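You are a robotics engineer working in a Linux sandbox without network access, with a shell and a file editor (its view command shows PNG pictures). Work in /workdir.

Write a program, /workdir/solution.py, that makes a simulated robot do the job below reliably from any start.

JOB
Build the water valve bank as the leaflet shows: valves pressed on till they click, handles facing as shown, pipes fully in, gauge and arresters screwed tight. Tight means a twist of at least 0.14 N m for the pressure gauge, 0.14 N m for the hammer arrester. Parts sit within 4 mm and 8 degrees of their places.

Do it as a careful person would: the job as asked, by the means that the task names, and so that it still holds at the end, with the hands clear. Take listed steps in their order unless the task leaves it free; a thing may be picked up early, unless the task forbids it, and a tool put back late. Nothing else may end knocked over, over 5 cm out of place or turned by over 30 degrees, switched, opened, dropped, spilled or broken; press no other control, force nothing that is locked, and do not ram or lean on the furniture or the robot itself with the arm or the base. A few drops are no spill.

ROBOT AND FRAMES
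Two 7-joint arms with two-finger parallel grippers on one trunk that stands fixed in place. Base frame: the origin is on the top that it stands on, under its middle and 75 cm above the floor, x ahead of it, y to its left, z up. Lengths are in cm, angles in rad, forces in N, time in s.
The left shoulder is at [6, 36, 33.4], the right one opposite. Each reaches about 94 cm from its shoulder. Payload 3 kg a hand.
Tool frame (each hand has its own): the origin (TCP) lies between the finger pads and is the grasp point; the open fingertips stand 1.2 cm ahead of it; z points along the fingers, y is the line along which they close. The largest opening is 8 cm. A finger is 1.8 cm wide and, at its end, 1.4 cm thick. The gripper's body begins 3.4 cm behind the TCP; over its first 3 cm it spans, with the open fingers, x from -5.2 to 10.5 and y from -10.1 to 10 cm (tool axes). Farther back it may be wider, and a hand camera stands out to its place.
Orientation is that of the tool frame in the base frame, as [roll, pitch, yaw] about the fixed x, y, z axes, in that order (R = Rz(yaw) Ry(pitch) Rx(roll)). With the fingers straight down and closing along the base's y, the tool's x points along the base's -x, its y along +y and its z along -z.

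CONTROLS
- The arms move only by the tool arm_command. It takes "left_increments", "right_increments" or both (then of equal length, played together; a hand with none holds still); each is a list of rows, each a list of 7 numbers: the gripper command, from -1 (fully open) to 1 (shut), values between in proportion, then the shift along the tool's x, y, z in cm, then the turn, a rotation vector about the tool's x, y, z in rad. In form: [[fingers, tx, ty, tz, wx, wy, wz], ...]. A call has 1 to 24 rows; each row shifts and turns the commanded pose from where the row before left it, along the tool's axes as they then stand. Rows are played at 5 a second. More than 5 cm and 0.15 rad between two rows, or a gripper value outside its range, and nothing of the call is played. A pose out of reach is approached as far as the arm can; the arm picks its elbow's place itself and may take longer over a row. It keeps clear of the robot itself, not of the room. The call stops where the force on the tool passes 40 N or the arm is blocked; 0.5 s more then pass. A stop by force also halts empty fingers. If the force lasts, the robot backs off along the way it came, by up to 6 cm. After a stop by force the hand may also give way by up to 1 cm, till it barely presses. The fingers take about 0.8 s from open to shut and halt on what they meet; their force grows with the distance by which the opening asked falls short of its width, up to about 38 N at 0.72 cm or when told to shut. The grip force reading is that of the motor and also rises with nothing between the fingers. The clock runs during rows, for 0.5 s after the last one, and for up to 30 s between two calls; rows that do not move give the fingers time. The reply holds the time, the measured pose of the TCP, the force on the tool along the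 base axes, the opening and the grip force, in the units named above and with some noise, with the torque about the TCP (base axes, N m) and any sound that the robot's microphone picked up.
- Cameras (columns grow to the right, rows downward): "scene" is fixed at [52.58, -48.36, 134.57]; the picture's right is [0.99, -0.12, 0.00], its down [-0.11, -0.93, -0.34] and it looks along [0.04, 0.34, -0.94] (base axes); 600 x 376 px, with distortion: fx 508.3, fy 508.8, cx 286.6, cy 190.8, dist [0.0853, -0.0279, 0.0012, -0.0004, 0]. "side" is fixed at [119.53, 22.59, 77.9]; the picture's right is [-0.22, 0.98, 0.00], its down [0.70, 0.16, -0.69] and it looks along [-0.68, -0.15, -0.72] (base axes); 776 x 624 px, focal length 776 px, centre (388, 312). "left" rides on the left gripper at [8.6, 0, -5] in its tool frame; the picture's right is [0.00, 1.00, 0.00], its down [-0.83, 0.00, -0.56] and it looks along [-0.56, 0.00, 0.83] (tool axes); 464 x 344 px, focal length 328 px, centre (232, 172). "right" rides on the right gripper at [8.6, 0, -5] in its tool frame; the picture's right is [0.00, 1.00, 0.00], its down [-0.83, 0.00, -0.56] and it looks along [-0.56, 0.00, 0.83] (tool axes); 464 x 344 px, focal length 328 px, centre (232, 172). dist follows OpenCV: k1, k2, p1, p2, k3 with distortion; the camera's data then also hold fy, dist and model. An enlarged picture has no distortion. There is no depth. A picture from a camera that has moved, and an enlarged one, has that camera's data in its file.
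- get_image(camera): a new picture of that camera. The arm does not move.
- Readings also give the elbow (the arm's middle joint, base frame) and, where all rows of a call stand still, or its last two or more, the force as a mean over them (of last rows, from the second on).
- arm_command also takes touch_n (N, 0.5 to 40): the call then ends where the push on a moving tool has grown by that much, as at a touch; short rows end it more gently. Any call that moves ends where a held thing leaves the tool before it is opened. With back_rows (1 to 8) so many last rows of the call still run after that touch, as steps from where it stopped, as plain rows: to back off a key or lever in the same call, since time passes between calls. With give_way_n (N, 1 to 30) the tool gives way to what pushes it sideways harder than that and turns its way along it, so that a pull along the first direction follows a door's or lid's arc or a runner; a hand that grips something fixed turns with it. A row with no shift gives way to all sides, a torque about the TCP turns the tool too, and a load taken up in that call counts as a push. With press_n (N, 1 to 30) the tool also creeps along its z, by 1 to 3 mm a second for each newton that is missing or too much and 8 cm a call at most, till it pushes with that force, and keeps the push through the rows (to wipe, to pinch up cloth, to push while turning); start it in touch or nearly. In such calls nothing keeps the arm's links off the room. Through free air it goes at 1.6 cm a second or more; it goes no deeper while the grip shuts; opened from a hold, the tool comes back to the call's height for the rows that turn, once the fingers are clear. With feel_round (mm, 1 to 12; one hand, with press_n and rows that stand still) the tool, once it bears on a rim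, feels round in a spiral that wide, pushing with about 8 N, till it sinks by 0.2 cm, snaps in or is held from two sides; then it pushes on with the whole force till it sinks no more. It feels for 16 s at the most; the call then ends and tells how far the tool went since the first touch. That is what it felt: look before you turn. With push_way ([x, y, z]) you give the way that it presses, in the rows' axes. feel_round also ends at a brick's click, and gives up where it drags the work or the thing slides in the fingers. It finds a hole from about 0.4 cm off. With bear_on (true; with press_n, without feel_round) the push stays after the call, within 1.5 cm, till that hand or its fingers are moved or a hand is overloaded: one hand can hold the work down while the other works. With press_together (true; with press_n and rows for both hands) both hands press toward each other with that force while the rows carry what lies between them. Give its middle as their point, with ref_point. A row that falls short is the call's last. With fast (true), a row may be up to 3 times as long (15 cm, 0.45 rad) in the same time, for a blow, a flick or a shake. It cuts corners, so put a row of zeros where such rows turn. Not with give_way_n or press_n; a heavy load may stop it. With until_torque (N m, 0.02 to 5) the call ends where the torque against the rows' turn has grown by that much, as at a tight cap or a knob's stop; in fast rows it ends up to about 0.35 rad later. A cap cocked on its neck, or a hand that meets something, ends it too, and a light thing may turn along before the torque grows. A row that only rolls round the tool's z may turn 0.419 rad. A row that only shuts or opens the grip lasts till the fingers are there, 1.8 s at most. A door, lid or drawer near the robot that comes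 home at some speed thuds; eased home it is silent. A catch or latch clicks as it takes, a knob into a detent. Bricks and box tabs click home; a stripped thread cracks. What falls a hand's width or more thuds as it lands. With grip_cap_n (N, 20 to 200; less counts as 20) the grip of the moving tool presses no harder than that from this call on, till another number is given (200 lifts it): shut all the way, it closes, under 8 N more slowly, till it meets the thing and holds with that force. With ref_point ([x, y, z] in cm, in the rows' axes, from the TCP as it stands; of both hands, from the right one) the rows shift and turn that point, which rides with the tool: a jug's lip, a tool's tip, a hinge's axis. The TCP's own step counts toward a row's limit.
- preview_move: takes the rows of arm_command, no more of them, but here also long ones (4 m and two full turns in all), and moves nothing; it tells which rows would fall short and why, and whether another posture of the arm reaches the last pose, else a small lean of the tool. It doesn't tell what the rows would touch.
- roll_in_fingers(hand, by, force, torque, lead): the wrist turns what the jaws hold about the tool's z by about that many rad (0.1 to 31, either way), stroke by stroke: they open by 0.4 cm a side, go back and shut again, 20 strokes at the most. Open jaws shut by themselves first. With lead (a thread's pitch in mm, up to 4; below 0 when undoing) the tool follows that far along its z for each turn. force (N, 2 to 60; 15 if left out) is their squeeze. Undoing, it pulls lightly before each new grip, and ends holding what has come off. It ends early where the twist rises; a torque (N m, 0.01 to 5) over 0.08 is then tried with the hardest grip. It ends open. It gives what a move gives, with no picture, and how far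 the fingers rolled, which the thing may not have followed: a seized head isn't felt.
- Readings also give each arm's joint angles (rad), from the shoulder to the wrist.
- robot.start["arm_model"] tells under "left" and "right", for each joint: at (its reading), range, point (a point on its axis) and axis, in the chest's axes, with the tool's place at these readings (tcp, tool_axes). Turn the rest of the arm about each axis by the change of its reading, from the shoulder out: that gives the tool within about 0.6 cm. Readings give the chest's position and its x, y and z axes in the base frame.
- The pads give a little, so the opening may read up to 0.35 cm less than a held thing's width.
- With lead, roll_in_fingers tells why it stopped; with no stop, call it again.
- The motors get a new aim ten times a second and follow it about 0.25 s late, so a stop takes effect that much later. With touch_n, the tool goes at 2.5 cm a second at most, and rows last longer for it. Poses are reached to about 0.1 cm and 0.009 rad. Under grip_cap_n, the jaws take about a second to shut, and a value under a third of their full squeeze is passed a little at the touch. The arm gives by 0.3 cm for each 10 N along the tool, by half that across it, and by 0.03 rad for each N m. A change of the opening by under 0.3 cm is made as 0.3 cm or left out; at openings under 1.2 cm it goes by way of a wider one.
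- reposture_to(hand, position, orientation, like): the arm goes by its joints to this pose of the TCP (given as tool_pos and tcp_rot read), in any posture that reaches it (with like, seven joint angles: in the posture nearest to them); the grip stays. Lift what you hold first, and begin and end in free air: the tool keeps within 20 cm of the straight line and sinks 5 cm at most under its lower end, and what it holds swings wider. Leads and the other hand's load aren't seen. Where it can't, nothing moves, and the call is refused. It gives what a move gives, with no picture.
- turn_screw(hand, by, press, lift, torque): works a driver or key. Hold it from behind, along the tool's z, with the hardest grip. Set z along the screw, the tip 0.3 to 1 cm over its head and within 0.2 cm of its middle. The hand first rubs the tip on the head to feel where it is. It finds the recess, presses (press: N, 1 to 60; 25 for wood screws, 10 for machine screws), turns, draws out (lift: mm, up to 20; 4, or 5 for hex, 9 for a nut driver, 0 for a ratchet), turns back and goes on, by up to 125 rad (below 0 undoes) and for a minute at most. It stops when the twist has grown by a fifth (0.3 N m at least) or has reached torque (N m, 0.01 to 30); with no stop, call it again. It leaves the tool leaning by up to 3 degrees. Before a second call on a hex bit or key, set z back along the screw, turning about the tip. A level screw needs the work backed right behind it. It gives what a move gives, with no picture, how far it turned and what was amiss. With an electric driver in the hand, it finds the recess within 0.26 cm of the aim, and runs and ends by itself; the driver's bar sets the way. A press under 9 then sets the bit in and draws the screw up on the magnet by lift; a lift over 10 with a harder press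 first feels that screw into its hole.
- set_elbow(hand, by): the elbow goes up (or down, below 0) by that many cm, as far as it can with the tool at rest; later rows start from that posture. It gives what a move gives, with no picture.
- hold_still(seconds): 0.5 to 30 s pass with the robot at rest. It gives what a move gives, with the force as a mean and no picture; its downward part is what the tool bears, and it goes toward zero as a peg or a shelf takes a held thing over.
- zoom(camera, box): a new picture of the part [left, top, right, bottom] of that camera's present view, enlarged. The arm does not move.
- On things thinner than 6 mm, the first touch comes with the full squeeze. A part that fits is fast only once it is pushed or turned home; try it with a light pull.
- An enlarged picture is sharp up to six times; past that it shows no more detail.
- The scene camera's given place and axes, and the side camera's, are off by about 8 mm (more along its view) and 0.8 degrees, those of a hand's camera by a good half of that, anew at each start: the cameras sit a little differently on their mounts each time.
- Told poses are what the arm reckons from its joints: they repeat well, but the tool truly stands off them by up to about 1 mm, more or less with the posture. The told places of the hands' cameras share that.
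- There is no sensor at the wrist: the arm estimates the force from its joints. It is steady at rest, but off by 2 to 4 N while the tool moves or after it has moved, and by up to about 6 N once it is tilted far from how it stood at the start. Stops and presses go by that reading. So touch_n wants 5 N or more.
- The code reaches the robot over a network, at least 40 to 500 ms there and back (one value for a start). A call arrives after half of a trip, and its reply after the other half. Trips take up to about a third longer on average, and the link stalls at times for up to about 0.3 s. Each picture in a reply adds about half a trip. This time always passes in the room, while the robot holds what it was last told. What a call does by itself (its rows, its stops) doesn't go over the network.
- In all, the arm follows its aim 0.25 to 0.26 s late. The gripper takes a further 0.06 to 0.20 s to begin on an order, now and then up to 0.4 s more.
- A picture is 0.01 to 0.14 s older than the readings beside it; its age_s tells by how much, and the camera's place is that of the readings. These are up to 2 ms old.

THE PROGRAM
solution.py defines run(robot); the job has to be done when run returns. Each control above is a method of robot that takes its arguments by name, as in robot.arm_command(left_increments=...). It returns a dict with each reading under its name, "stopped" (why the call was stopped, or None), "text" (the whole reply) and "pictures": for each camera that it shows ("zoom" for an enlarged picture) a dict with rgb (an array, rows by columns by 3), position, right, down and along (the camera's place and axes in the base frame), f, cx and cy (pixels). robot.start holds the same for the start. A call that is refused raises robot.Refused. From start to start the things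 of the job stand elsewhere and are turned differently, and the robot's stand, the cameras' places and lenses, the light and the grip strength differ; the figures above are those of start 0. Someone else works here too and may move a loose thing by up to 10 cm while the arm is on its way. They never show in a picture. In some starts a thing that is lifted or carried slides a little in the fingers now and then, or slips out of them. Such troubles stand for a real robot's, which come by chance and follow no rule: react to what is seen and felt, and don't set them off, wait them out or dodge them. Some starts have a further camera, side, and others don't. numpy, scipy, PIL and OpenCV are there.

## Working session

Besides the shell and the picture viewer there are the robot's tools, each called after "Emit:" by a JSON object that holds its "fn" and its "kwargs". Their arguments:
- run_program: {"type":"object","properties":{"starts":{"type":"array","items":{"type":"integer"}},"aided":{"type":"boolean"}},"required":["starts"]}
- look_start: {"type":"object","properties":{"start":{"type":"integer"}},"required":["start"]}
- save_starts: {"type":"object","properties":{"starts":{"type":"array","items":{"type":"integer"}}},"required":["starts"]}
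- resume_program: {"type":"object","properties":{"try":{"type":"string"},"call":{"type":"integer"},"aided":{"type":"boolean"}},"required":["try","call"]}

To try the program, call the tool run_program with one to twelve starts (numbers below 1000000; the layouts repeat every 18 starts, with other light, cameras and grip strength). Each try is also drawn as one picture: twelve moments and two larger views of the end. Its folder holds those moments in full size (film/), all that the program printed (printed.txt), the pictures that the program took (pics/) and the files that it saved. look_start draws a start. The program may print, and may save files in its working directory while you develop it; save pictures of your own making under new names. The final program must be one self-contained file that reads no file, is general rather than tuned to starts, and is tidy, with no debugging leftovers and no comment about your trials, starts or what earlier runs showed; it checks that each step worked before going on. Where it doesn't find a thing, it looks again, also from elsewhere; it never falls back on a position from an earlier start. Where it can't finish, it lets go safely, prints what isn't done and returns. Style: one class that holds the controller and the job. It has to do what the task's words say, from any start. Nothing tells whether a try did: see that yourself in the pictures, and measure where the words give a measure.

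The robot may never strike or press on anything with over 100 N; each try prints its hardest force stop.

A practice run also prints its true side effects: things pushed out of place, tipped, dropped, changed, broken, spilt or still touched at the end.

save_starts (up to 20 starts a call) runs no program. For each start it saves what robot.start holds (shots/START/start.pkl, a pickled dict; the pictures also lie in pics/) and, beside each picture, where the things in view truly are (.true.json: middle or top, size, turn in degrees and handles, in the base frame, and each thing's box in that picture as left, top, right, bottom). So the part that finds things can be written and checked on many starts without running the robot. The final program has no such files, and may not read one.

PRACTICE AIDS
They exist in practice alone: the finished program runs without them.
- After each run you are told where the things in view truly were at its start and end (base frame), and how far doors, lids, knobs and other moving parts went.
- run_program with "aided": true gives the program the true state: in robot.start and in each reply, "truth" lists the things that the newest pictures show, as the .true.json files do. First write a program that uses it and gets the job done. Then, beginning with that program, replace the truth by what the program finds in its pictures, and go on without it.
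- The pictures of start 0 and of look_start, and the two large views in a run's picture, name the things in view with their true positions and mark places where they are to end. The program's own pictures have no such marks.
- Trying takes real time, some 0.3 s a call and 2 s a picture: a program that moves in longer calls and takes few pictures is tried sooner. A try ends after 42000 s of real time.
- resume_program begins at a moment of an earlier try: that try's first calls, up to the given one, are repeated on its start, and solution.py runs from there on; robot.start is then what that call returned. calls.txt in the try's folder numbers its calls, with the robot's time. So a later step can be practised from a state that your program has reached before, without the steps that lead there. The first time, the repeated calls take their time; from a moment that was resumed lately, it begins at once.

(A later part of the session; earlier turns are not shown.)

```bash
cd /workdir && cat src/60_looking.py
```

```text
    # ------------------------------------------------------------ looking

    def look(self, camera, box=None):
        if camera in HANDS:
            picture = self.call("get_image", camera=camera)["pictures"][camera]
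        else:
            height, width = self.fixed_cameras[camera]["rgb"].shape[:2]
            picture = self.call("zoom", camera=camera, box=box or [0, 0, width, height])["pictures"]["zoom"]
        screens = [self.stand, self.rack]
        for hand in HANDS:
            screens += hand_bodies(self.tool(hand), self.width(hand), hand != camera)
            screens += self.link_bodies(hand, self.joints(hand)) if hand != camera else []
        return view_of(picture, self.mounts[camera], screens)

    def tile(self, camera, x):
        """An enlarged view from a fixed camera of the board around that x."""
        whole = view_of(self.fixed_cameras[camera], self.mounts[camera])
        middle = apply(self.board.pose, (x, 3, 3))
        half = whole.size / 2 * min(48 * scale_at(whole, middle) / whole.size[1], 1)
        centre = np.clip(project(whole, middle), half, whole.size - half)
        return self.look(camera, np.clip([centre - half, centre + half], 0, whole.size).ravel().tolist())

    def peer(self, hand, station):
        """A view from a station, which is given in the board's frame; None if the hand cannot get there."""
        x, y, distance, side, lean = station
        pose = self.board.pose @ looking_at((x, y, 3), distance, side, lean)
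        if hand_room([pose], self.width(hand), self.obstacles(hand), 3) < 2:
            return None
        try:
            self.travel(hand, pose)
        except RuntimeError:
            return None
        return self.look(hand)

    def put_board(self, pose):
        """At the start the manifold lies in the middle of the board, and so tells where that is."""
        for thing in (self.bank, self.board, self.rack, self.unseen):
            thing.pose = pose

    def find_bank(self):
        def views():
            yield from (self.look(camera) for camera in self.fixed_cameras)
            for hand, side in zip(HANDS, (1, -1)):
                self.travel(hand, looking_at((55, side * 10, 0), 55, math.pi, 0))
                yield self.look(hand)
                self.park(hand)

        pose = next((pose for view in views() if (pose := manifold_in(view)) is not None), None)
        if pose is None:
            raise RuntimeError("the manifold was not found")
        self.bank.shape, self.board.shape, self.rack.shape = MANIFOLD.shape, BOARD, RACK
        self.unseen.shape = UNSEEN_PARTS
        self.put_board(pose)

    def align_fixed_cameras(self):
        """Corrects their places by the bank, and finds the leaflet with them."""
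        sightings = []
        for camera in self.fixed_cameras:
            mount = self.mounts[camera]
            mount.pose = np.eye(4)
            mount.aligned = fit(self.bank, [self.tile(camera, 0)], [], [freedom(mount, 0.9, 0.015)],
                                (4, 3, 2, 1, 0.5, 0.25)) > 0.6
            if mount.aligned:
                mount.gain = mount.gain * balance([self.look(camera)], self.board, [self.bank])
            else:
                mount.pose = np.eye(4)
            sightings.append(leaflet_in(self.look(camera), self.board))
        clarity, pose = max(sightings, key=lambda sighting: sighting[0])
        self.leaflet.shape, self.leaflet.pose = (LEAFLET, pose) if clarity > 0.07 else (BEHIND_BOARD, self.board.pose)

    def calibrate(self):
        """Finds where each hand's camera truly sits, and with them where the bank is."""
        views = []
        for hand in ("right", "left"):
            self.align_fixed_cameras()
            own = []
            for station in CALIBRATION_STATIONS:
                if len(own) < 4 and (view := self.peer(hand, station)):
                    if not views + own and (pose := manifold_in(view)) is not None:
                        self.put_board(pose)
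                    own.append(view)
            self.park(hand)
            views += own
            free = [level_freedom(self.bank)] + [freedom(self.mounts[name], (0.4, 0.4, 0.9), 0.01) for name in HANDS]
            fit(self.bank, views, [], free, (1.5, 1.0, 0.6))
            free += [freedom(view.station, 0.05, 0.001) for view in views]
            if len(own) < 2 or fit(self.bank, views, [], free, (0.4, 0.2, 0.12)) < 0.6:
                raise RuntimeError(f"the {hand} hand's camera could not be calibrated")
            self.put_board(self.bank.pose)
            self.mounts[hand].gain = balance(own, self.board, [self.bank])
        self.align_fixed_cameras()

    def needed(self, kind):
        """How many parts of the kind should be lying about."""
        taken = self.mounted + [hold.part for hold in self.held.values()]
        return sum(seat.kind is kind for seat in STEPS) - sum(thing.kind is kind for thing in taken)

    def missing(self):
        return [kind for kind in KINDS if sum(thing.kind is kind for thing in self.loose) < self.needed(kind)]

    def search(self, views):
        """Checks the known loose parts against the views, and seeks the missing ones in them."""
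        for thing in list(self.loose):
            others = self.scenery(thing)
            if any(in_sight(view, thing, others) > 0.8 for view in views):
                trial = confirmed(thing, views, self.grounds, others)
                self.loose = without(self.loose, thing) + [trial] * int(trial.match > 0.55)
        for usual in (True, True, False):
            for thing in new_parts(views, self.missing(), usual, self.grounds, self.scenery()):
                if any(thing.kind is kind for kind in self.missing()):
                    self.loose.append(thing)

    def survey(self, kinds):
        """Looks the board over, from further stations as long as any part of these kinds is missing."""
        self.unseen.shape = UNSEEN_PARTS
        for hand in HANDS:
            self.park(hand)
        cameras = [camera for camera in self.fixed_cameras if self.mounts[camera].aligned]
        for camera in cameras:
            if self.follow_bank(self.tile(camera, 0)) is not None:
                break
        for stations in SURVEY_STATIONS:
            views = [self.tile(camera, x) for camera in cameras for x in (-30, -8, 29)]
            for hand, own in stations.items():
                views = [view for station in own if (view := self.peer(hand, station))] + views
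                self.park(hand)
            self.search(views)
            if len(without(kinds, *self.missing())) == len(kinds):
                break
        self.unseen.shape = []

    def glance(self, view, target):
        """Brings what a hand's view shows up to date; returns whether the target is still there."""
        for thing in list(self.loose):
            others, trial = self.scenery(thing), copy_of(thing)
            if thing is target or (in_sight(view, thing, others) > 0.8
                                   and settle(copy_of(thing), [view], self.grounds, others, (0.3, 0.15)) < 0.6):
                trial.match = settle(trial, [view], self.grounds, others)
                if trial.match < (0.5 if thing is target else 0.35):
                    self.loose = without(self.loose, thing)
                elif thing is target or gap(trial.pose, thing.pose)[0] > 0.7:
                    bed(trial, [view], self.grounds, others)
                    thing.pose = trial.pose
        kinds = [kind for kind in KINDS if self.needed(kind)]
        self.loose += [thing for thing in new_parts([view], kinds, True, self.grounds, self.scenery()) if thing.match > 0.68]
        return any(thing is target for thing in self.loose)

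    def holds(self, hand):
        return abs(self.width(hand) - self.held[hand].width) < 0.55

    def check_hold(self, hand):
        """Measures how the part sits in the fingers: as it was taken, unless the view shows that it slid."""
        hold, view, tool = self.held[hand], self.look(hand), self.tool(hand)
        pads = tool[:3, ::2]
        downward = frame(axes=np.roll(axes_from(tool[:3, 1], -pads @ pads[2] + 0.01 * tool[:3, 2]), -1, axis=1))
        others = self.scenery(hold.part)

        def trial(drop, shift, slack, spans):
            thing = body(hold.part.shape, frame(drop * downward[:3, 2]) @ tool @ hold.taken, kind=hold.part.kind)
            turn = slack * (0.006 + 0.01 * Y + 0.03 * thing.kind.handle * np.abs(thing.pose[:3, 2] @ downward[:3, :3]))
            thing.match = fit(thing, [view], others, [part_freedom(thing, shift, turn, downward, inverse(hold.taken)[:3, 3])], spans)
            thing.merit = thing.match + pinned(thing, view, others, downward[:3, 2])
            return thing

        best = steady = trial(0, (0.1, 0.1, 0.1), 1, (0.3, 0.15, 0.1))
        for drop in (0, 0.8, 1.6, 2.4):
            if best.merit < 1.8:
                slid = trial(drop, (0.13, 0.1, 2.5), 1 + hold.part.kind.handle, (0.8, 0.4, 0.2, 0.12, 0.1))
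                best = slid if slid.merit > max(best.merit, steady.merit + 0.2) else best
        if not self.holds(hand) or best.match < 0.4:
            raise RuntimeError(f"the {hold.part.kind.name} is not in the {hand} hand as it should be")
        hold.part.pose, hold.grip = best.pose, inverse(tool) @ best.pose
        if best is not steady:
            hold.taken = hold.grip
        return view

    def follow_bank(self, view, *left_out):
        """The manifold lies loose, so it is found anew; returns its pose as this very view shows it, or None."""
        shape = sum((moved(thing.shape, thing.place) for thing in without(self.mounted, *left_out)), self.bank.shape)
        in_the_way = self.loose + list(left_out)

        def trial(pose, slack, spans):
            built = body(shape, pose)
            free = freedom(built, (slack, slack, 0.12), (0.002, 0.002, slack / 25))
            built.match = fit(built, [view], in_the_way, [free], spans)
            return built

        best = trial(self.bank.pose, 0.2, (0.4, 0.2, 0.12))
        if best.match < 0.8:
            far = trial(self.bank.pose, 1.5, (1.5, 1.0, 0.6, 0.3, 0.2, 0.12))
            best = far if far.match > best.match + 0.04 else best
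        if best.match < 0.5 and (pose := manifold_in(view)) is not None:
            best = max(best, trial(pose, 1.0, (0.6, 0.3, 0.2, 0.12)), key=lambda built: built.match)
        if best.match < 0.45:
            return None
        self.bank.pose = frame(best.pose[:3, 3] * (1, 1, 0), axes_from(Z, best.pose[:3, 0]))
        for thing in without(self.mounted, *(hold.part for hold in self.held.values())):
            thing.pose = self.bank.pose @ thing.place
        return best.pose

    def seat_in(self, view, seat, thing):
        """The seat's pose as this very view shows it, which takes out the errors of arm and camera."""
        pose = self.follow_bank(view, thing)
        if pose is None:
            raise RuntimeError("the manifold is not where it was")
        return frame(apply(pose, seat.pose[:3, 3]), (self.bank.pose @ seat.pose)[:3, :3])

    def check_seat(self, view, thing):
        """Measures how a mounted part stands on its seat; returns whether that is as the leaflet shows."""
        trial = copy_of(thing)
        place = self.seat_in(view, thing.seat, thing)
        trial.pose = place @ inverse(thing.seat.pose) @ thing.place
        free = part_freedom(trial, (0.05, 0.05, 1.0), (0.005, 0.005, 0.3), None, (0, 0, 0))
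        if fit(trial, [view], self.scenery(thing), [free], (1.5, 0.8, 0.4, 0.2, 0.12)) < 0.45:
            self.mounted = without(self.mounted, thing)
            raise RuntimeError(f"the {thing.kind.name} did not stay on its seat")
        offset = inverse(place) @ trial.pose
        height, spin = offset[2, 3], rotvec(offset)[2]
        thing.place = raised(thing.seat.pose, height * (height > 0.3)) @ turned(spin * Z)
        thing.pose = self.bank.pose @ thing.place
        return height < 0.3 and abs(spin) < 0.07
```

```bash
cd /workdir && cat src/70_handling.py src/80_joining.py
```

```text
    # ------------------------------------------------------------ choosing how to hold a part

    def placing(self, hand, grip, kind, place):
        """The best tool pose that puts a part so held at the place, with its cost; or None."""
        things, options = self.things(), []
        for spin in [0] if kind.handle else around(12):
            tool = place @ turned(spin * Z) @ inverse(grip)
            room = hand_room([tool, raised(tool, 3)], 2 * kind.girth + 1.2, things, 1.2)
            if room > 0.3 and (posture := self.posture_for(hand, [raised(tool, 12), raised(tool, 5), tool], things)):
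                options.append((posture[1] + 1.2 - room, tool))
        return min(options, key=lambda option: option[0], default=None)

    def grasp_options(self, parts, uses):
        """Free ways to take the parts from above, roughly cheapest first, with the least cost still to come."""
        options, things = [], self.things()
        for thing in parts:
            squares = np.array([grasp.pose for grasp in thing.kind.grasps])
            for flip, (skew, penalty) in itertools.product(thing.kind.flips, SKEWS):
                tools = thing.pose @ flip @ squares @ skew
                options += [(grasp.cost + penalty + 2.5 * math.acos(-max(tool[2, 2], -1)), thing, flip, grasp, skew, tool)
                            for k in np.flatnonzero(tools[:, 2, 2] < -0.7)
                            for grasp, tool in [(thing.kind.grasps[k], tools[k])]
                            if grasp.use in uses and not (penalty and grasp.use == MOUNT)]
        options.sort(key=lambda option: option[0])
        for first in range(0, len(options), 100):
            batch = options[first:first + 100]
            tools, widths = np.array([option[5] for option in batch]), np.array([option[3].width for option in batch])
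            plays = [(widths + play, grasp_rooms(tools, widths + play, things), penalty) for play, penalty in ((1.6, 0), (0.9, 0.6))]
            for k, (cost, thing, flip, grasp, skew, tool) in enumerate(batch):
                extra, opening = min((penalty + 2 * max(0.5 - rooms[k], 0) if rooms[k] > 0.12 else math.inf, openings[k])
                                     for openings, rooms, penalty in plays)
                if extra < math.inf and hand_room([flip @ grasp.pose], grasp.width + 0.4, [body(thing.shape)], 0.1) > 0.03:
                    yield cost, SimpleNamespace(cost=cost + extra, part=thing, flip=flip, grasp=grasp, skew=skew,
                                                tool=tool, opening=opening)

    def plan_pick(self, parts, seat=None, uses=(MOUNT, PASS, SHIFT)):
        """The cheapest free and reachable way to take one of the parts, for that seat or just away."""
        things, best, reaches, placings = self.things(), None, {}, {}
        for least, plan in self.grasp_options(parts, uses):
            if best and least + 0.15 > best.cost:
                break
            for hand in HANDS if not best or plan.cost + 0.15 < best.cost else ():
                way = [backed(plan.tool, 16), backed(plan.tool, 7), plan.tool]
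                region = hand, id(plan.part), (5 * plan.tool[:3, ::2][:, :2]).round().astype(int).tobytes()
                if plan.cost + reaches.get(region, 0) + 0.15 > (best.cost if best else 1e9):
                    continue
                posture = self.posture_for(hand, way, things)
                reaches[region] = posture[1] if posture else math.inf
                total = plan.cost + reaches[region]
                for snag in self.snags:
                    distance, angle = gap(plan.tool, snag.tool)
                    total += 0.8 * (distance < 1.5 and angle < 0.3) + 0.4 * (distance < 4 and snag.hand == hand) * (1 + (angle < 0.8))
                if posture and seat and plan.grasp.use == MOUNT:
                    key = hand, seat.kind.handle and id(plan.grasp)
                    if key not in placings:
                        placings[key] = self.placing(hand, inverse(plan.grasp.pose), seat.kind, self.bank.pose @ seat.pose)
                    total += 0.3 * placings[key][0] if placings[key] else math.inf
                if total < (best.cost if best else math.inf):
                    best = SimpleNamespace(**{**vars(plan), "hand": hand, "cost": total})
        return best

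    def plan_meeting(self, giver, seat):
        """Where the other hand can take the part over by its top; the hands lean toward each other."""
        taker, hold, things, options = OTHER[giver], self.held[giver], self.things(), []
        kind = hold.part.kind
        giving = hand_bodies(np.eye(4), hold.width) + hand_bodies(np.eye(4), hold.width + 1.6)
        mounting = [grasp for grasp in kind.grasps if grasp.use == MOUNT]
        for flip, grasp in itertools.product(kind.flips, mounting):
            relative = hold.grip @ flip @ grasp.pose
            room = hand_room([backed(relative, distance) for distance in (0, 3, 7)], grasp.width + 1.4, giving, 1.0)
            if room > 0.15:
                options.append((grasp.cost - room, flip, grasp, relative))
        toward = math.atan2(*(self.arms[taker].points[0] - self.arms[giver].points[0])[1::-1])
        best = None
        for cost, flip, grasp, relative in sorted(options, key=lambda option: option[0])[:10]:
            if best and cost + 0.6 > best.cost:
                break
            placing = self.placing(taker, inverse(grasp.pose), kind, self.bank.pose @ seat.pose)
            meeting = frame(relative[:3, 3] / 2, axes_from(Z + relative[:3, 2] - 0.05 * X, Z - relative[:3, 2]))
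            for (spot, height), swing, roll in itertools.product(MEETING_SPOTS, (0, -0.4, 0.4), (0, -0.4, 0.4)):
                total = cost + 0.3 * placing[0] + 0.05 * height + 0.2 * abs(roll) if placing else math.inf
                if total + 0.6 > (best.cost if best else 1e9):
                    continue
                axes = axes_from(-Z, heading(toward + swing)) @ rot(roll * X)
                offer = frame(apply(self.board.pose, spot) + (12 + height) * Z, axes) @ inverse(meeting)
                take = offer @ relative
                if hand_room([offer, take], 6, things, 3) < 2.2:
                    continue
                first = self.posture_for(giver, [offer, backed(offer, 12)], things)
                if first:
                    arm = self.arm_bodies(giver, first[0], hold.width)
                    second = self.posture_for(taker, [backed(take, 18), backed(take, 7), take], things + arm)
                    if second and total + first[1] + second[1] < (best.cost if best else math.inf):
                        best = SimpleNamespace(cost=total + first[1] + second[1], offer=offer, flip=flip, grasp=grasp)
        return best

    # ------------------------------------------------------------ taking, passing and putting down

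    def shut_on(self, hand, thing, grasp):
        self.fingers[hand] = 1.0
        self.stay(hand, 1, grip_cap_n=200)
        if abs(self.width(hand) - grasp.width) > 0.55:
            self.open_to(hand, min(grasp.width + 1.6, 8))
            raise RuntimeError(f"the {hand} hand missed the {thing.kind.name}")
        met, closing = inverse(thing.pose) @ self.tool(hand), grasp.pose[:3, 1]
        centred = met[:3, 3] + closing * (closing @ (grasp.pose[:3, 3] - met[:3, 3]))
        grip = inverse(frame(centred, np.roll(axes_from(closing, met[:3, 2]), -1, axis=1)))
        self.held[hand] = SimpleNamespace(part=thing, grip=grip, taken=grip, width=self.width(hand), lay=thing.pose)

    def let_go(self, hand, play=1.2):
        self.open_to(hand, min(self.held.pop(hand).width + play, 8))

    def approach(self, plan):
        self.park(OTHER[plan.hand])
        self.travel(plan.hand, backed(plan.tool, 16), backed(plan.tool, 7), plan.tool)
        self.open_to(plan.hand, plan.opening)

    def pick(self, plan):
        """Closes in on a part, looking twice on the way; returns False if things are not as planned."""
        hand, thing = plan.hand, plan.part
        self.snags.append(plan)
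        self.approach(plan)
        for distance in (7, 2.5):
            present = self.glance(self.look(hand), thing)
            tool = thing.pose @ plan.flip @ plan.grasp.pose @ plan.skew
            shift, turn = gap(tool, plan.tool)
            room = grasp_rooms(tool[None], np.array([plan.opening]), self.things())[0]
            if not present or shift > 1.5 or turn > 0.3 or room < -0.03:
                self.slide(hand, backed(plan.tool, 16))
                return False
            self.move(hand, backed(tool, distance), **({"touch_n": 10} if distance < 7 else {}))
        self.move(hand, tool, 0.5, touch_n=10)
        thing.pose = thing.pose @ plan.flip
        self.shut_on(hand, thing, plan.grasp)
        self.snags.pop()
        self.loose = without(self.loose, thing)
        self.move(hand, raised(self.tool(hand), 3), 1.0)
        self.slide(hand, raised(self.tool(hand), 10))
        self.check_hold(hand)
        return True

    def hand_over(self, giver, meeting):
        taker, hold = OTHER[giver], self.held[giver]
        self.travel(giver, meeting.offer, backed(meeting.offer, 12))
        self.check_hold(giver)
        take = hold.part.pose @ meeting.flip @ meeting.grasp.pose
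        self.open_to(taker, meeting.grasp.width + 1.4)
        self.travel(taker, backed(take, 18), backed(take, 7), take)
        self.move(taker, backed(take, 6))
        self.check_hold(giver)
        thing = body(hold.part.shape, hold.part.pose @ meeting.flip, kind=hold.part.kind)
        free = part_freedom(thing, 0.12, 0.01, None, thing.kind.middle)
        fit(thing, [self.look(taker)], self.scenery(), [free], (0.5, 0.25, 0.12))
        take = thing.pose @ meeting.grasp.pose
        if hand_room([take], self.width(taker), hand_bodies(self.tool(giver), hold.width), 1) < 0:
            raise RuntimeError(f"the {thing.kind.name} has slid too far to be passed on")
        self.move(taker, backed(take, 2.5), 1.5)
        self.move(taker, take, 0.5, touch_n=10)
        self.shut_on(taker, thing, meeting.grasp)
        self.let_go(giver, 1.6)
        self.move(giver, backed(self.tool(giver), 12), 2.0)
        self.check_hold(taker)
        self.park(giver)

    def put_down(self, hand):
        """Sets the part on a free spot of the board: upright if the hold allows, else as it lay."""
        hold, things, options = self.held[hand], self.things(), []
        kind = hold.part.kind
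        rest = kind.rests[0].pose if hold.grip[2, 2] < -0.7 else frame(axes=hold.lay[:3, :3])
        rest = frame(-apply(rest, kind.middle) * (1, 1, 0) - apply(rest, corners_of(kind.shape))[:, 2].min() * Z) @ rest
        for spot, spin in itertools.product(FREE_SPOTS, around(8)):
            place = self.board.pose @ frame((*spot, BOARD_TOP), rot(spin * Z)) @ rest
            tool = place @ inverse(hold.grip)
            room = min(clearance(apply(place, kind.skin.points), without(things, self.table, self.board), 3),
                       hand_room([tool, backed(tool, 5)], hold.width + 1.2, without(things, self.table, self.board), 3))
            if room > 0.8:
                reach = np.linalg.norm(tool[:2, 3] - self.arms[hand].points[0, :2])
                options.append((0.03 * abs(reach - 48) - room, tool, place))
        best = (math.inf, None, None)
        for cost, tool, place in sorted(options, key=lambda option: option[0]):
            if cost + 0.3 < best[0] and (posture := self.posture_for(hand, [raised(tool, 13), tool], things)):
                best = min(best, (cost + 2 * posture[1], tool, place), key=lambda option: option[0])
        _, tool, place = best
        if tool is None:
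            raise RuntimeError(f"there is no free spot for the {kind.name}")
        self.travel(hand, raised(tool, 13), tool)
        self.move(hand, raised(tool, 2), touch_n=10)
        self.slide(hand, raised(tool, -1.0), 0.2, touch_n=6)
        self.let_go(hand)
        self.loose.append(body(kind.shape, place, kind=kind))
        self.withdraw(hand)

    def withdraw(self, hand):
        self.slide(hand, backed(self.tool(hand), 4), 1.5)
        self.slide(hand, raised(self.tool(hand), 9))

    def fetch(self, seat):
        """Ends with a hand holding a part for the seat by its top, along its axis; returns that hand."""
        for _ in range(8):
            wanted = [thing for thing in self.loose if thing.kind is seat.kind]
            in_the_way = [other for other in without(self.loose, *wanted)
                          if any(np.linalg.norm(middle_of(other) - middle_of(thing)) < 8 for thing in wanted)]
            plan = self.plan_pick(wanted, seat) or self.plan_pick(in_the_way)
            if plan is None:
                break
            if not self.pick(plan):
                continue
            if plan.part.kind is seat.kind and plan.grasp.use == MOUNT:
                return plan.hand
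            if plan.part.kind is seat.kind and plan.grasp.use == PASS and (meeting := self.plan_meeting(plan.hand, seat)):
                self.hand_over(plan.hand, meeting)
                return OTHER[plan.hand]
            self.put_down(plan.hand)
        raise RuntimeError(f"no {seat.kind.name} could be taken")

    # ------------------------------------------------------------ joining

    def aim(self, hand, seat):
        """Looks at the held part and its seat; returns the tool pose that would seat it."""
        hold = self.held[hand]
        place = self.seat_in(self.check_hold(hand), seat, hold.part)
        if not seat.kind.handle:
            place[:3, :3] = axes_from(Z, hold.part.pose[:3, 0])
        return place @ inverse(hold.grip)

    def push(self, hand, force, **options):
        """Presses straight down for a while; returns how far the hand sank."""
        before = self.tool(hand)
        self.stay(hand, 8, press_n=force, push_way=(-before[2, :3]).tolist(), **options)
        return before[2, 3] - self.tool(hand)[2, 3]

    def set_on(self, hand, seat):
        """Brings the held part down till it has entered its mate, and counts it as mounted."""
        kind, place, thing = seat.kind, self.bank.pose @ seat.pose, self.held[hand].part
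        placing = self.placing(hand, self.held[hand].grip, kind, place)
        if placing is None:
            raise RuntimeError(f"the {kind.name} cannot be seated the way it is held")
        top = max([11.0] + [other.pose[2, 3] + other.kind.length for other in self.mounted])
        self.travel(hand, raised(placing[1], top + 3 - place[2, 3]), raised(placing[1], 5), placing[1])
        goal = self.aim(hand, seat)
        self.move(hand, raised(goal, self.tool(hand)[2, 3] - goal[2, 3]))
        self.move(hand, raised(goal, kind.entry + 3), touch_n=10)

        def entered(goal):
            return self.tool(hand)[2, 3] - goal[2, 3] < min(kind.entry - 0.35, 1.2)

        for attempt, aside in enumerate((0, 0, 0.25, -0.25, 0.5, -0.5)):
            for height in (1.2, 0.4):
                goal = self.aim(hand, seat) @ frame(aside * X)
                self.move(hand, raised(goal, kind.entry + height), 1.0, touch_n=10)
            self.slide(hand, goal, 0.25, touch_n=6)
            feeling = {"feel_round": 2} if attempt and not entered(goal) else {}
            self.push(hand, 8 if kind.threaded else 28 if attempt else 24, **feeling)
            if entered(goal) and entered(self.aim(hand, seat)):
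                thing.seat, thing.place, thing.right = seat, seat.pose, False
                self.mounted.append(thing)
                return thing
            self.push(hand, 4)
            self.move(hand, raised(self.tool(hand), 1.5), 0.5)
        raise RuntimeError(f"the {kind.name} did not go onto its mate")

    def press_home(self, hand, seat):
        """Presses till the part sinks no more, squares its handle and lets go; returns whether it is firm."""
        firm = any(self.push(hand, 30) < 0.03 for _ in range(6))
        self.push(hand, 5)
        for _ in range(3 if seat.kind.handle else 0):
            tool, goal = self.tool(hand), self.aim(hand, seat)
            spin = rotvec(goal[:3, :3] @ tool[:3, :3].T)[2]
            if abs(spin) < 0.03:
                break
            axis = frame(self.held[hand].part.pose[:3, 3])
            self.slide(hand, axis @ turned(spin * Z) @ inverse(axis) @ tool)
        self.let_go(hand)
        return firm

    def screw_tight(self, hand, seat):
        """Runs the part down its thread, then twists on till the fingers slip; returns whether it is tight."""
        width, tool = self.held[hand].width, self.tool(hand)
        centre = self.held[hand].part.pose[:2, 3]
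        self.let_go(hand)
        self.slide(hand, frame((*centre, tool[2, 3]), axes_from(-Z, tool[:3, 0])))
        for _ in range(6):
            text = self.call("roll_in_fingers", hand=hand, by=6.28, force=15, torque=0.2, lead=2.0)["text"]
            if "rose" in text or "nothing" in text:
                break
        self.fingers[hand] = 1.0
        self.stay(hand, 1, grip_cap_n=20 if width > 4 else 200)
        self.play(hand, [[1.0, 0, 0, 0, 0, 0, 0.05]] * 9)
        twist = self.stay(hand, 3)[hand + "_wrist_torque"][2]
        self.open_to(hand, width + 1.2)
        return twist - self.stay(hand, 3)[hand + "_wrist_torque"][2] > 1.4 * TIGHT

    def secure(self, hand, thing):
        """Fastens a held part that has entered its mate, lets go and looks whether it is right."""
        fast = self.screw_tight(hand, thing.seat) if thing.kind.threaded else self.press_home(hand, thing.seat)
        self.move(hand, backed(self.tool(hand), 6), 2.0)
        thing.right = self.check_seat(self.look(hand), thing) and fast
        self.slide(hand, raised(self.tool(hand), 7))

    def grip_again(self, thing):
        """Takes a mounted part by its top once more; returns the hand."""
        plan = self.plan_pick([thing], uses=[MOUNT])
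        if plan is None:
            raise RuntimeError(f"the mounted {thing.kind.name} cannot be gripped again")
        hand = plan.hand
        self.approach(plan)
        self.move(hand, backed(plan.tool, 7), touch_n=10)
        self.check_seat(self.look(hand), thing)
        tool = thing.pose @ plan.grasp.pose
        self.move(hand, backed(tool, 3), touch_n=10)
        self.move(hand, tool, 0.5, touch_n=10)
        self.shut_on(hand, thing, plan.grasp)
        return hand

    # ------------------------------------------------------------ the job

    def recover(self):
        """Puts down whatever is still held and gets both hands clear."""
        for hand in HANDS:
            if hand in self.held and (not self.holds(hand) or len(self.held) > 1 or hasattr(self.held[hand].part, "seat")):
                self.let_go(hand)
        for hand in sorted(HANDS, key=lambda hand: hand in self.held):
            if gap(self.tool(hand), PARKING[hand])[0] > 2:
                self.withdraw(hand)
            if hand in self.held:
                self.put_down(hand)
            self.park(hand)

    def retire(self):
        """Leaves the hands empty and clear, whatever has gone wrong before."""
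        for _ in range(3):
            try:
                return self.recover()
            except RuntimeError as trouble:
                print(f"Clearing the hands: {trouble}")
        for hand in list(self.held):
            self.slide(hand, raised(self.tool(hand), -30), 0.5, touch_n=6)
            self.let_go(hand)
            self.withdraw(hand)

    def mount(self, seat):
        """Gets a part onto the seat and fast, mending what goes wrong on the way."""
        troubled = False
        for _ in range(8):
            try:
                if troubled:
                    self.recover()
                    self.survey([seat.kind])
                    troubled = False
                thing = next((thing for thing in self.mounted if thing.seat is seat), None)
                if thing is None:
                    hand = self.fetch(seat)
                    thing = self.set_on(hand, seat)
                else:
                    hand = self.grip_again(thing)
                self.secure(hand, thing)
                if thing.right:
                    return
            except RuntimeError as trouble:
                print(f"{seat.name}: {trouble}")
                troubled = True
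        raise RuntimeError(f"the {seat.name} could not be mounted")

    def begin(self):
        for hand in HANDS:
            self.slide(hand, raised(self.tool(hand), 8))
            self.park(hand)
        self.find_bank()
        self.calibrate()
        self.survey(KINDS)

    def work(self):
        try:
            self.begin()
            for seat in STEPS:
                self.mount(seat)
        except RuntimeError as trouble:
            print(f"Stopped: {trouble}")
        self.retire()
        undone = without(STEPS, *(thing.seat for thing in self.mounted if thing.right))
        print("Not done: " + ", ".join(seat.name for seat in undone) if undone else "The valve bank is built.")


def run(robot):
    ValveBankJob(robot).work()
```

```bash
cd /workdir && cat > solution.py <<'EOF'
import numpy as np
def run(robot):
    last={}
    last.update(robot.start)
    def show(tag):
        r=robot.get_image(camera='left')
        print(tag,last['left_tool_pos'],last['left_force'],last['left_wrist_torque'],last['left_width'],[(t['name'].split()[-1],t['centre'],t['yaw'],t['tilt']) for t in r['truth'] if np.linalg.norm(np.subtract(t['centre'][:2],last['left_tool_pos'][:2]))<1.5])
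    def rows(row,n=1,**k):
        r=robot.arm_command(left_increments=[[1.0,*row]]*n,**k)
        last.update(r)
        if r['stopped']: print('  stop',r['stopped'][:80])
    show('start')
    rows([0,0,0,0,0,-0.05],3); show('twist -.15 light')
    rows([0,0,0,0,0,0.05],3); show('back')
    rows([0,0,0,0,0,0],6,press_n=25); rows([0,0,0,0,0,-0.05],3,press_n=25); show('twist -.15 pressed')
    rows([0,0,0,0,0,0.05],3,press_n=25); show('back pressed')
    rows([0,0,0,0,0,0],8,press_n=3)
    rows([0,0.15,0,0,0,0],3); show('side .45')
    rows([0,0,0,0,0,-0.05],3); show('twist side')
    rows([0,0,0,0,0,0.05],3); show('back side')
    rows([0,-0.15,0,0,0,0],3); show('centre')
    for k in range(6):
        rows([0,0,-0.15,0,0,0],2); show('pull')
EOF
sed -n 770,790p runs/024_start199/calls.txt | cut -c1-200
```

```text
770 1725.5 s arm_command
771 1729.3 s arm_command
772 1729.5 s get_image
773 1731.4 s arm_command
774 1731.6 s get_image
775 1733.1 s arm_command
776 1736.0 s arm_command
777 1738.2 s arm_command
778 1738.4 s get_image
779 1741.2 s arm_command
780 1743.5 s arm_command
781 1744.5 s arm_command
782 1745.8 s arm_command
783 1746.0 s get_image
784 1747.8 s arm_command
785 1752.5 s reposture_to
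786 1754.3 s arm_command
787 1754.5 s get_image
788 1756.0 s arm_command
789 1756.2 s get_image
790 1759.0 s arm_command
```

Emit:
{"fn": "resume_program", "kwargs": {"try": "024_start199", "call": 780, "aided": true}}

```text
start 199: the program ran to its end; ended at 1761 s after 31 calls; force stops 0; side effects: wm pipe4 is still touched; picture: runs/026_start199/film.png
truly, at the start (base frame, cm): blue pipe middle [73.0, 15.4, 5.9], turned 45.0 degrees; blue pipe middle [80.0, 22.5, 5.9], turned 45.0 degrees; blue pipe middle [72.7, 22.8, 5.9], turned 45.0 degrees; blue pipe middle [76.5, 19.0, 5.9], turned 45.0 degrees; red pipe middle [69.2, 19.2, 5.9], turned 45.0 degrees; red pipe middle [76.2, 26.3, 5.9], turned 45.0 degrees; red pipe middle [81.5, 27.7, 5.9], turned 45.0 degrees; blue valve middle [28.0, -26.1, 2.1], turned 33.0 degrees; blue valve middle [32.6, -6.0, 2.0], turned -39.0 degrees; blue valve middle [16.9, -3.1, 1.8], turned 101.0 degrees; blue valve middle [18.9, -17.2, 2.0], turned 2.0 degrees; red valve middle [23.4, -12.5, 2.0], turned -38.0 degrees; red valve middle [47.2, -16.4, 1.4], turned -40.0 degrees; red valve middle [24.9, -2.8, 2.0], turned -63.0 degrees; pressure gauge middle [78.3, 33.4, 3.3], turned -165.0 degrees; hammer arrester middle [64.5, 23.5, 5.8], turned 45.0 degrees
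truly, at the end (base frame, cm): blue pipe middle [45.0, -7.5, 15.3], turned 3.0 degrees; blue pipe middle [80.1, 22.5, 5.9], turned 45.0 degrees; blue pipe middle [72.8, 22.8, 5.9], turned 45.0 degrees; blue pipe middle [48.9, -3.6, 17.0], turned -67.0 degrees; red pipe middle [42.4, 2.8, 15.2], turned -117.0 degrees; red pipe middle [38.5, -1.0, 15.2], turned -175.0 degrees; red pipe middle [46.2, 6.8, 15.2], turned 0.0 degrees; blue valve middle [57.2, 3.7, 9.5], turned 43.0 degrees; blue valve middle [45.6, -8.0, 9.5], turned -133.0 degrees; blue valve middle [53.3, -0.2, 9.5], turned -135.0 degrees; blue valve middle [49.2, -4.2, 9.5], turned 28.0 degrees; red valve middle [42.9, 2.3, 9.5], turned 42.0 degrees; red valve middle [39.0, -1.5, 9.5], turned 45.0 degrees; red valve middle [46.8, 6.3, 9.5], turned 45.0 degrees; pressure gauge middle [51.7, 12.3, 8.9], turned 76.0 degrees; hammer arrester middle [63.8, 11.5, 11.4], turned 90.0 degrees
start [48.96, -3.68, 17.84] [0.9, -1.3, 4.0] [0.05, -0.3, 0.07] 1.43 [('pipe', [49.0, -3.6, 15.2], -63.0, 1), ('valve', [49.3, -4.2, 9.5], 28.0, 1)]
twist -.15 light [48.93, -3.67, 17.84] [0.4, -0.6, 6.2] [-0.05, -0.21, -0.01] 1.43 [('pipe', [49.0, -3.6, 15.2], -55.0, 1), ('valve', [49.3, -4.2, 9.5], 28.0, 1)]
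back [48.97, -3.69, 17.85] [0.6, -0.7, 4.8] [0.08, -0.25, 0.03] 1.43 [('pipe', [49.0, -3.6, 15.2], -64.0, 1), ('valve', [49.3, -4.2, 9.5], 28.0, 1)]
twist -.15 pressed [49.05, -3.74, 17.81] [-1.7, 1.9, 22.9] [0.14, -0.19, -0.09] 1.38 [('pipe', [49.0, -3.7, 15.2], -59.0, 2), ('valve', [49.3, -4.2, 9.5], 28.0, 1)]
back pressed [49.1, -3.68, 17.81] [-3.4, 2.7, 25.3] [0.2, -0.47, -0.03] 1.38 [('pipe', [49.1, -3.6, 15.2], -67.0, 2), ('valve', [49.3, -4.2, 9.5], 28.0, 1)]
side .45 [49.03, -3.81, 17.83] [0.2, 6.8, 5.4] [0.09, -0.25, -0.04] 1.38 [('pipe', [49.0, -3.8, 15.2], -67.0, 2), ('valve', [49.3, -4.3, 9.5], 28.0, 1)]
twist side [49.04, -3.85, 17.83] [1.2, 5.4, 5.9] [0.14, -0.29, -0.1] 1.38 [('pipe', [49.0, -3.8, 15.2], -58.0, 2), ('valve', [49.3, -4.3, 9.5], 28.0, 1)]
back side [49.01, -3.86, 17.83] [0.6, 2.7, 3.4] [0.41, -0.25, -0.04] 1.38 [('pipe', [49.0, -3.8, 15.2], -67.0, 2), ('valve', [49.3, -4.3, 9.5], 28.0, 1)]
centre [48.95, -3.68, 17.84] [2.2, -2.8, 3.6] [0.03, -0.15, -0.09] 1.38 [('pipe', [49.0, -3.7, 15.2], -67.0, 1), ('valve', [49.2, -4.3, 9.5], 28.0, 1)]
pull [48.96, -3.6, 17.96] [3.2, -1.2, 0.8] [-0.04, -0.03, -0.06] 1.38 [('pipe', [48.9, -3.6, 15.4], -67.0, 1), ('valve', [49.2, -4.2, 9.5], 28.0, 1)]
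pull [48.93, -3.65, 18.35] [0.5, 1.1, 3.2] [-0.14, -0.14, -0.05] 1.38 [('pipe', [48.9, -3.6, 15.8], -67.0, 1), ('valve', [49.2, -4.2, 9.5], 28.0, 1)]
pull [48.94, -3.63, 18.7] [1.0, 0.3, 1.6] [-0.11, 0.0, 0.03] 1.38 [('pipe', [48.9, -3.6, 16.1], -67.0, 1), ('valve', [49.2, -4.2, 9.5], 28.0, 1)]
pull [48.94, -3.64, 18.99] [-0.7, -1.2, 1.9] [0.05, -0.2, -0.04] 1.38 [('pipe', [48.9, -3.6, 16.4], -67.0, 1), ('valve', [49.2, -4.2, 9.5], 28.0, 1)]
pull [48.96, -3.62, 19.22] [-0.5, -1.2, 1.3] [0.14, -0.16, -0.04] 1.38 [('pipe', [48.9, -3.6, 16.6], -67.0, 1), ('valve', [49.2, -4.2, 9.5], 28.0, 1)]
pull [48.94, -3.61, 19.56] [-0.3, -0.6, 2.2] [-0.02, -0.05, -0.06] 1.38 [('pipe', [48.9, -3.6, 17.0], -67.0, 1), ('valve', [49.2, -4.2, 9.5], 28.0, 1)]
```

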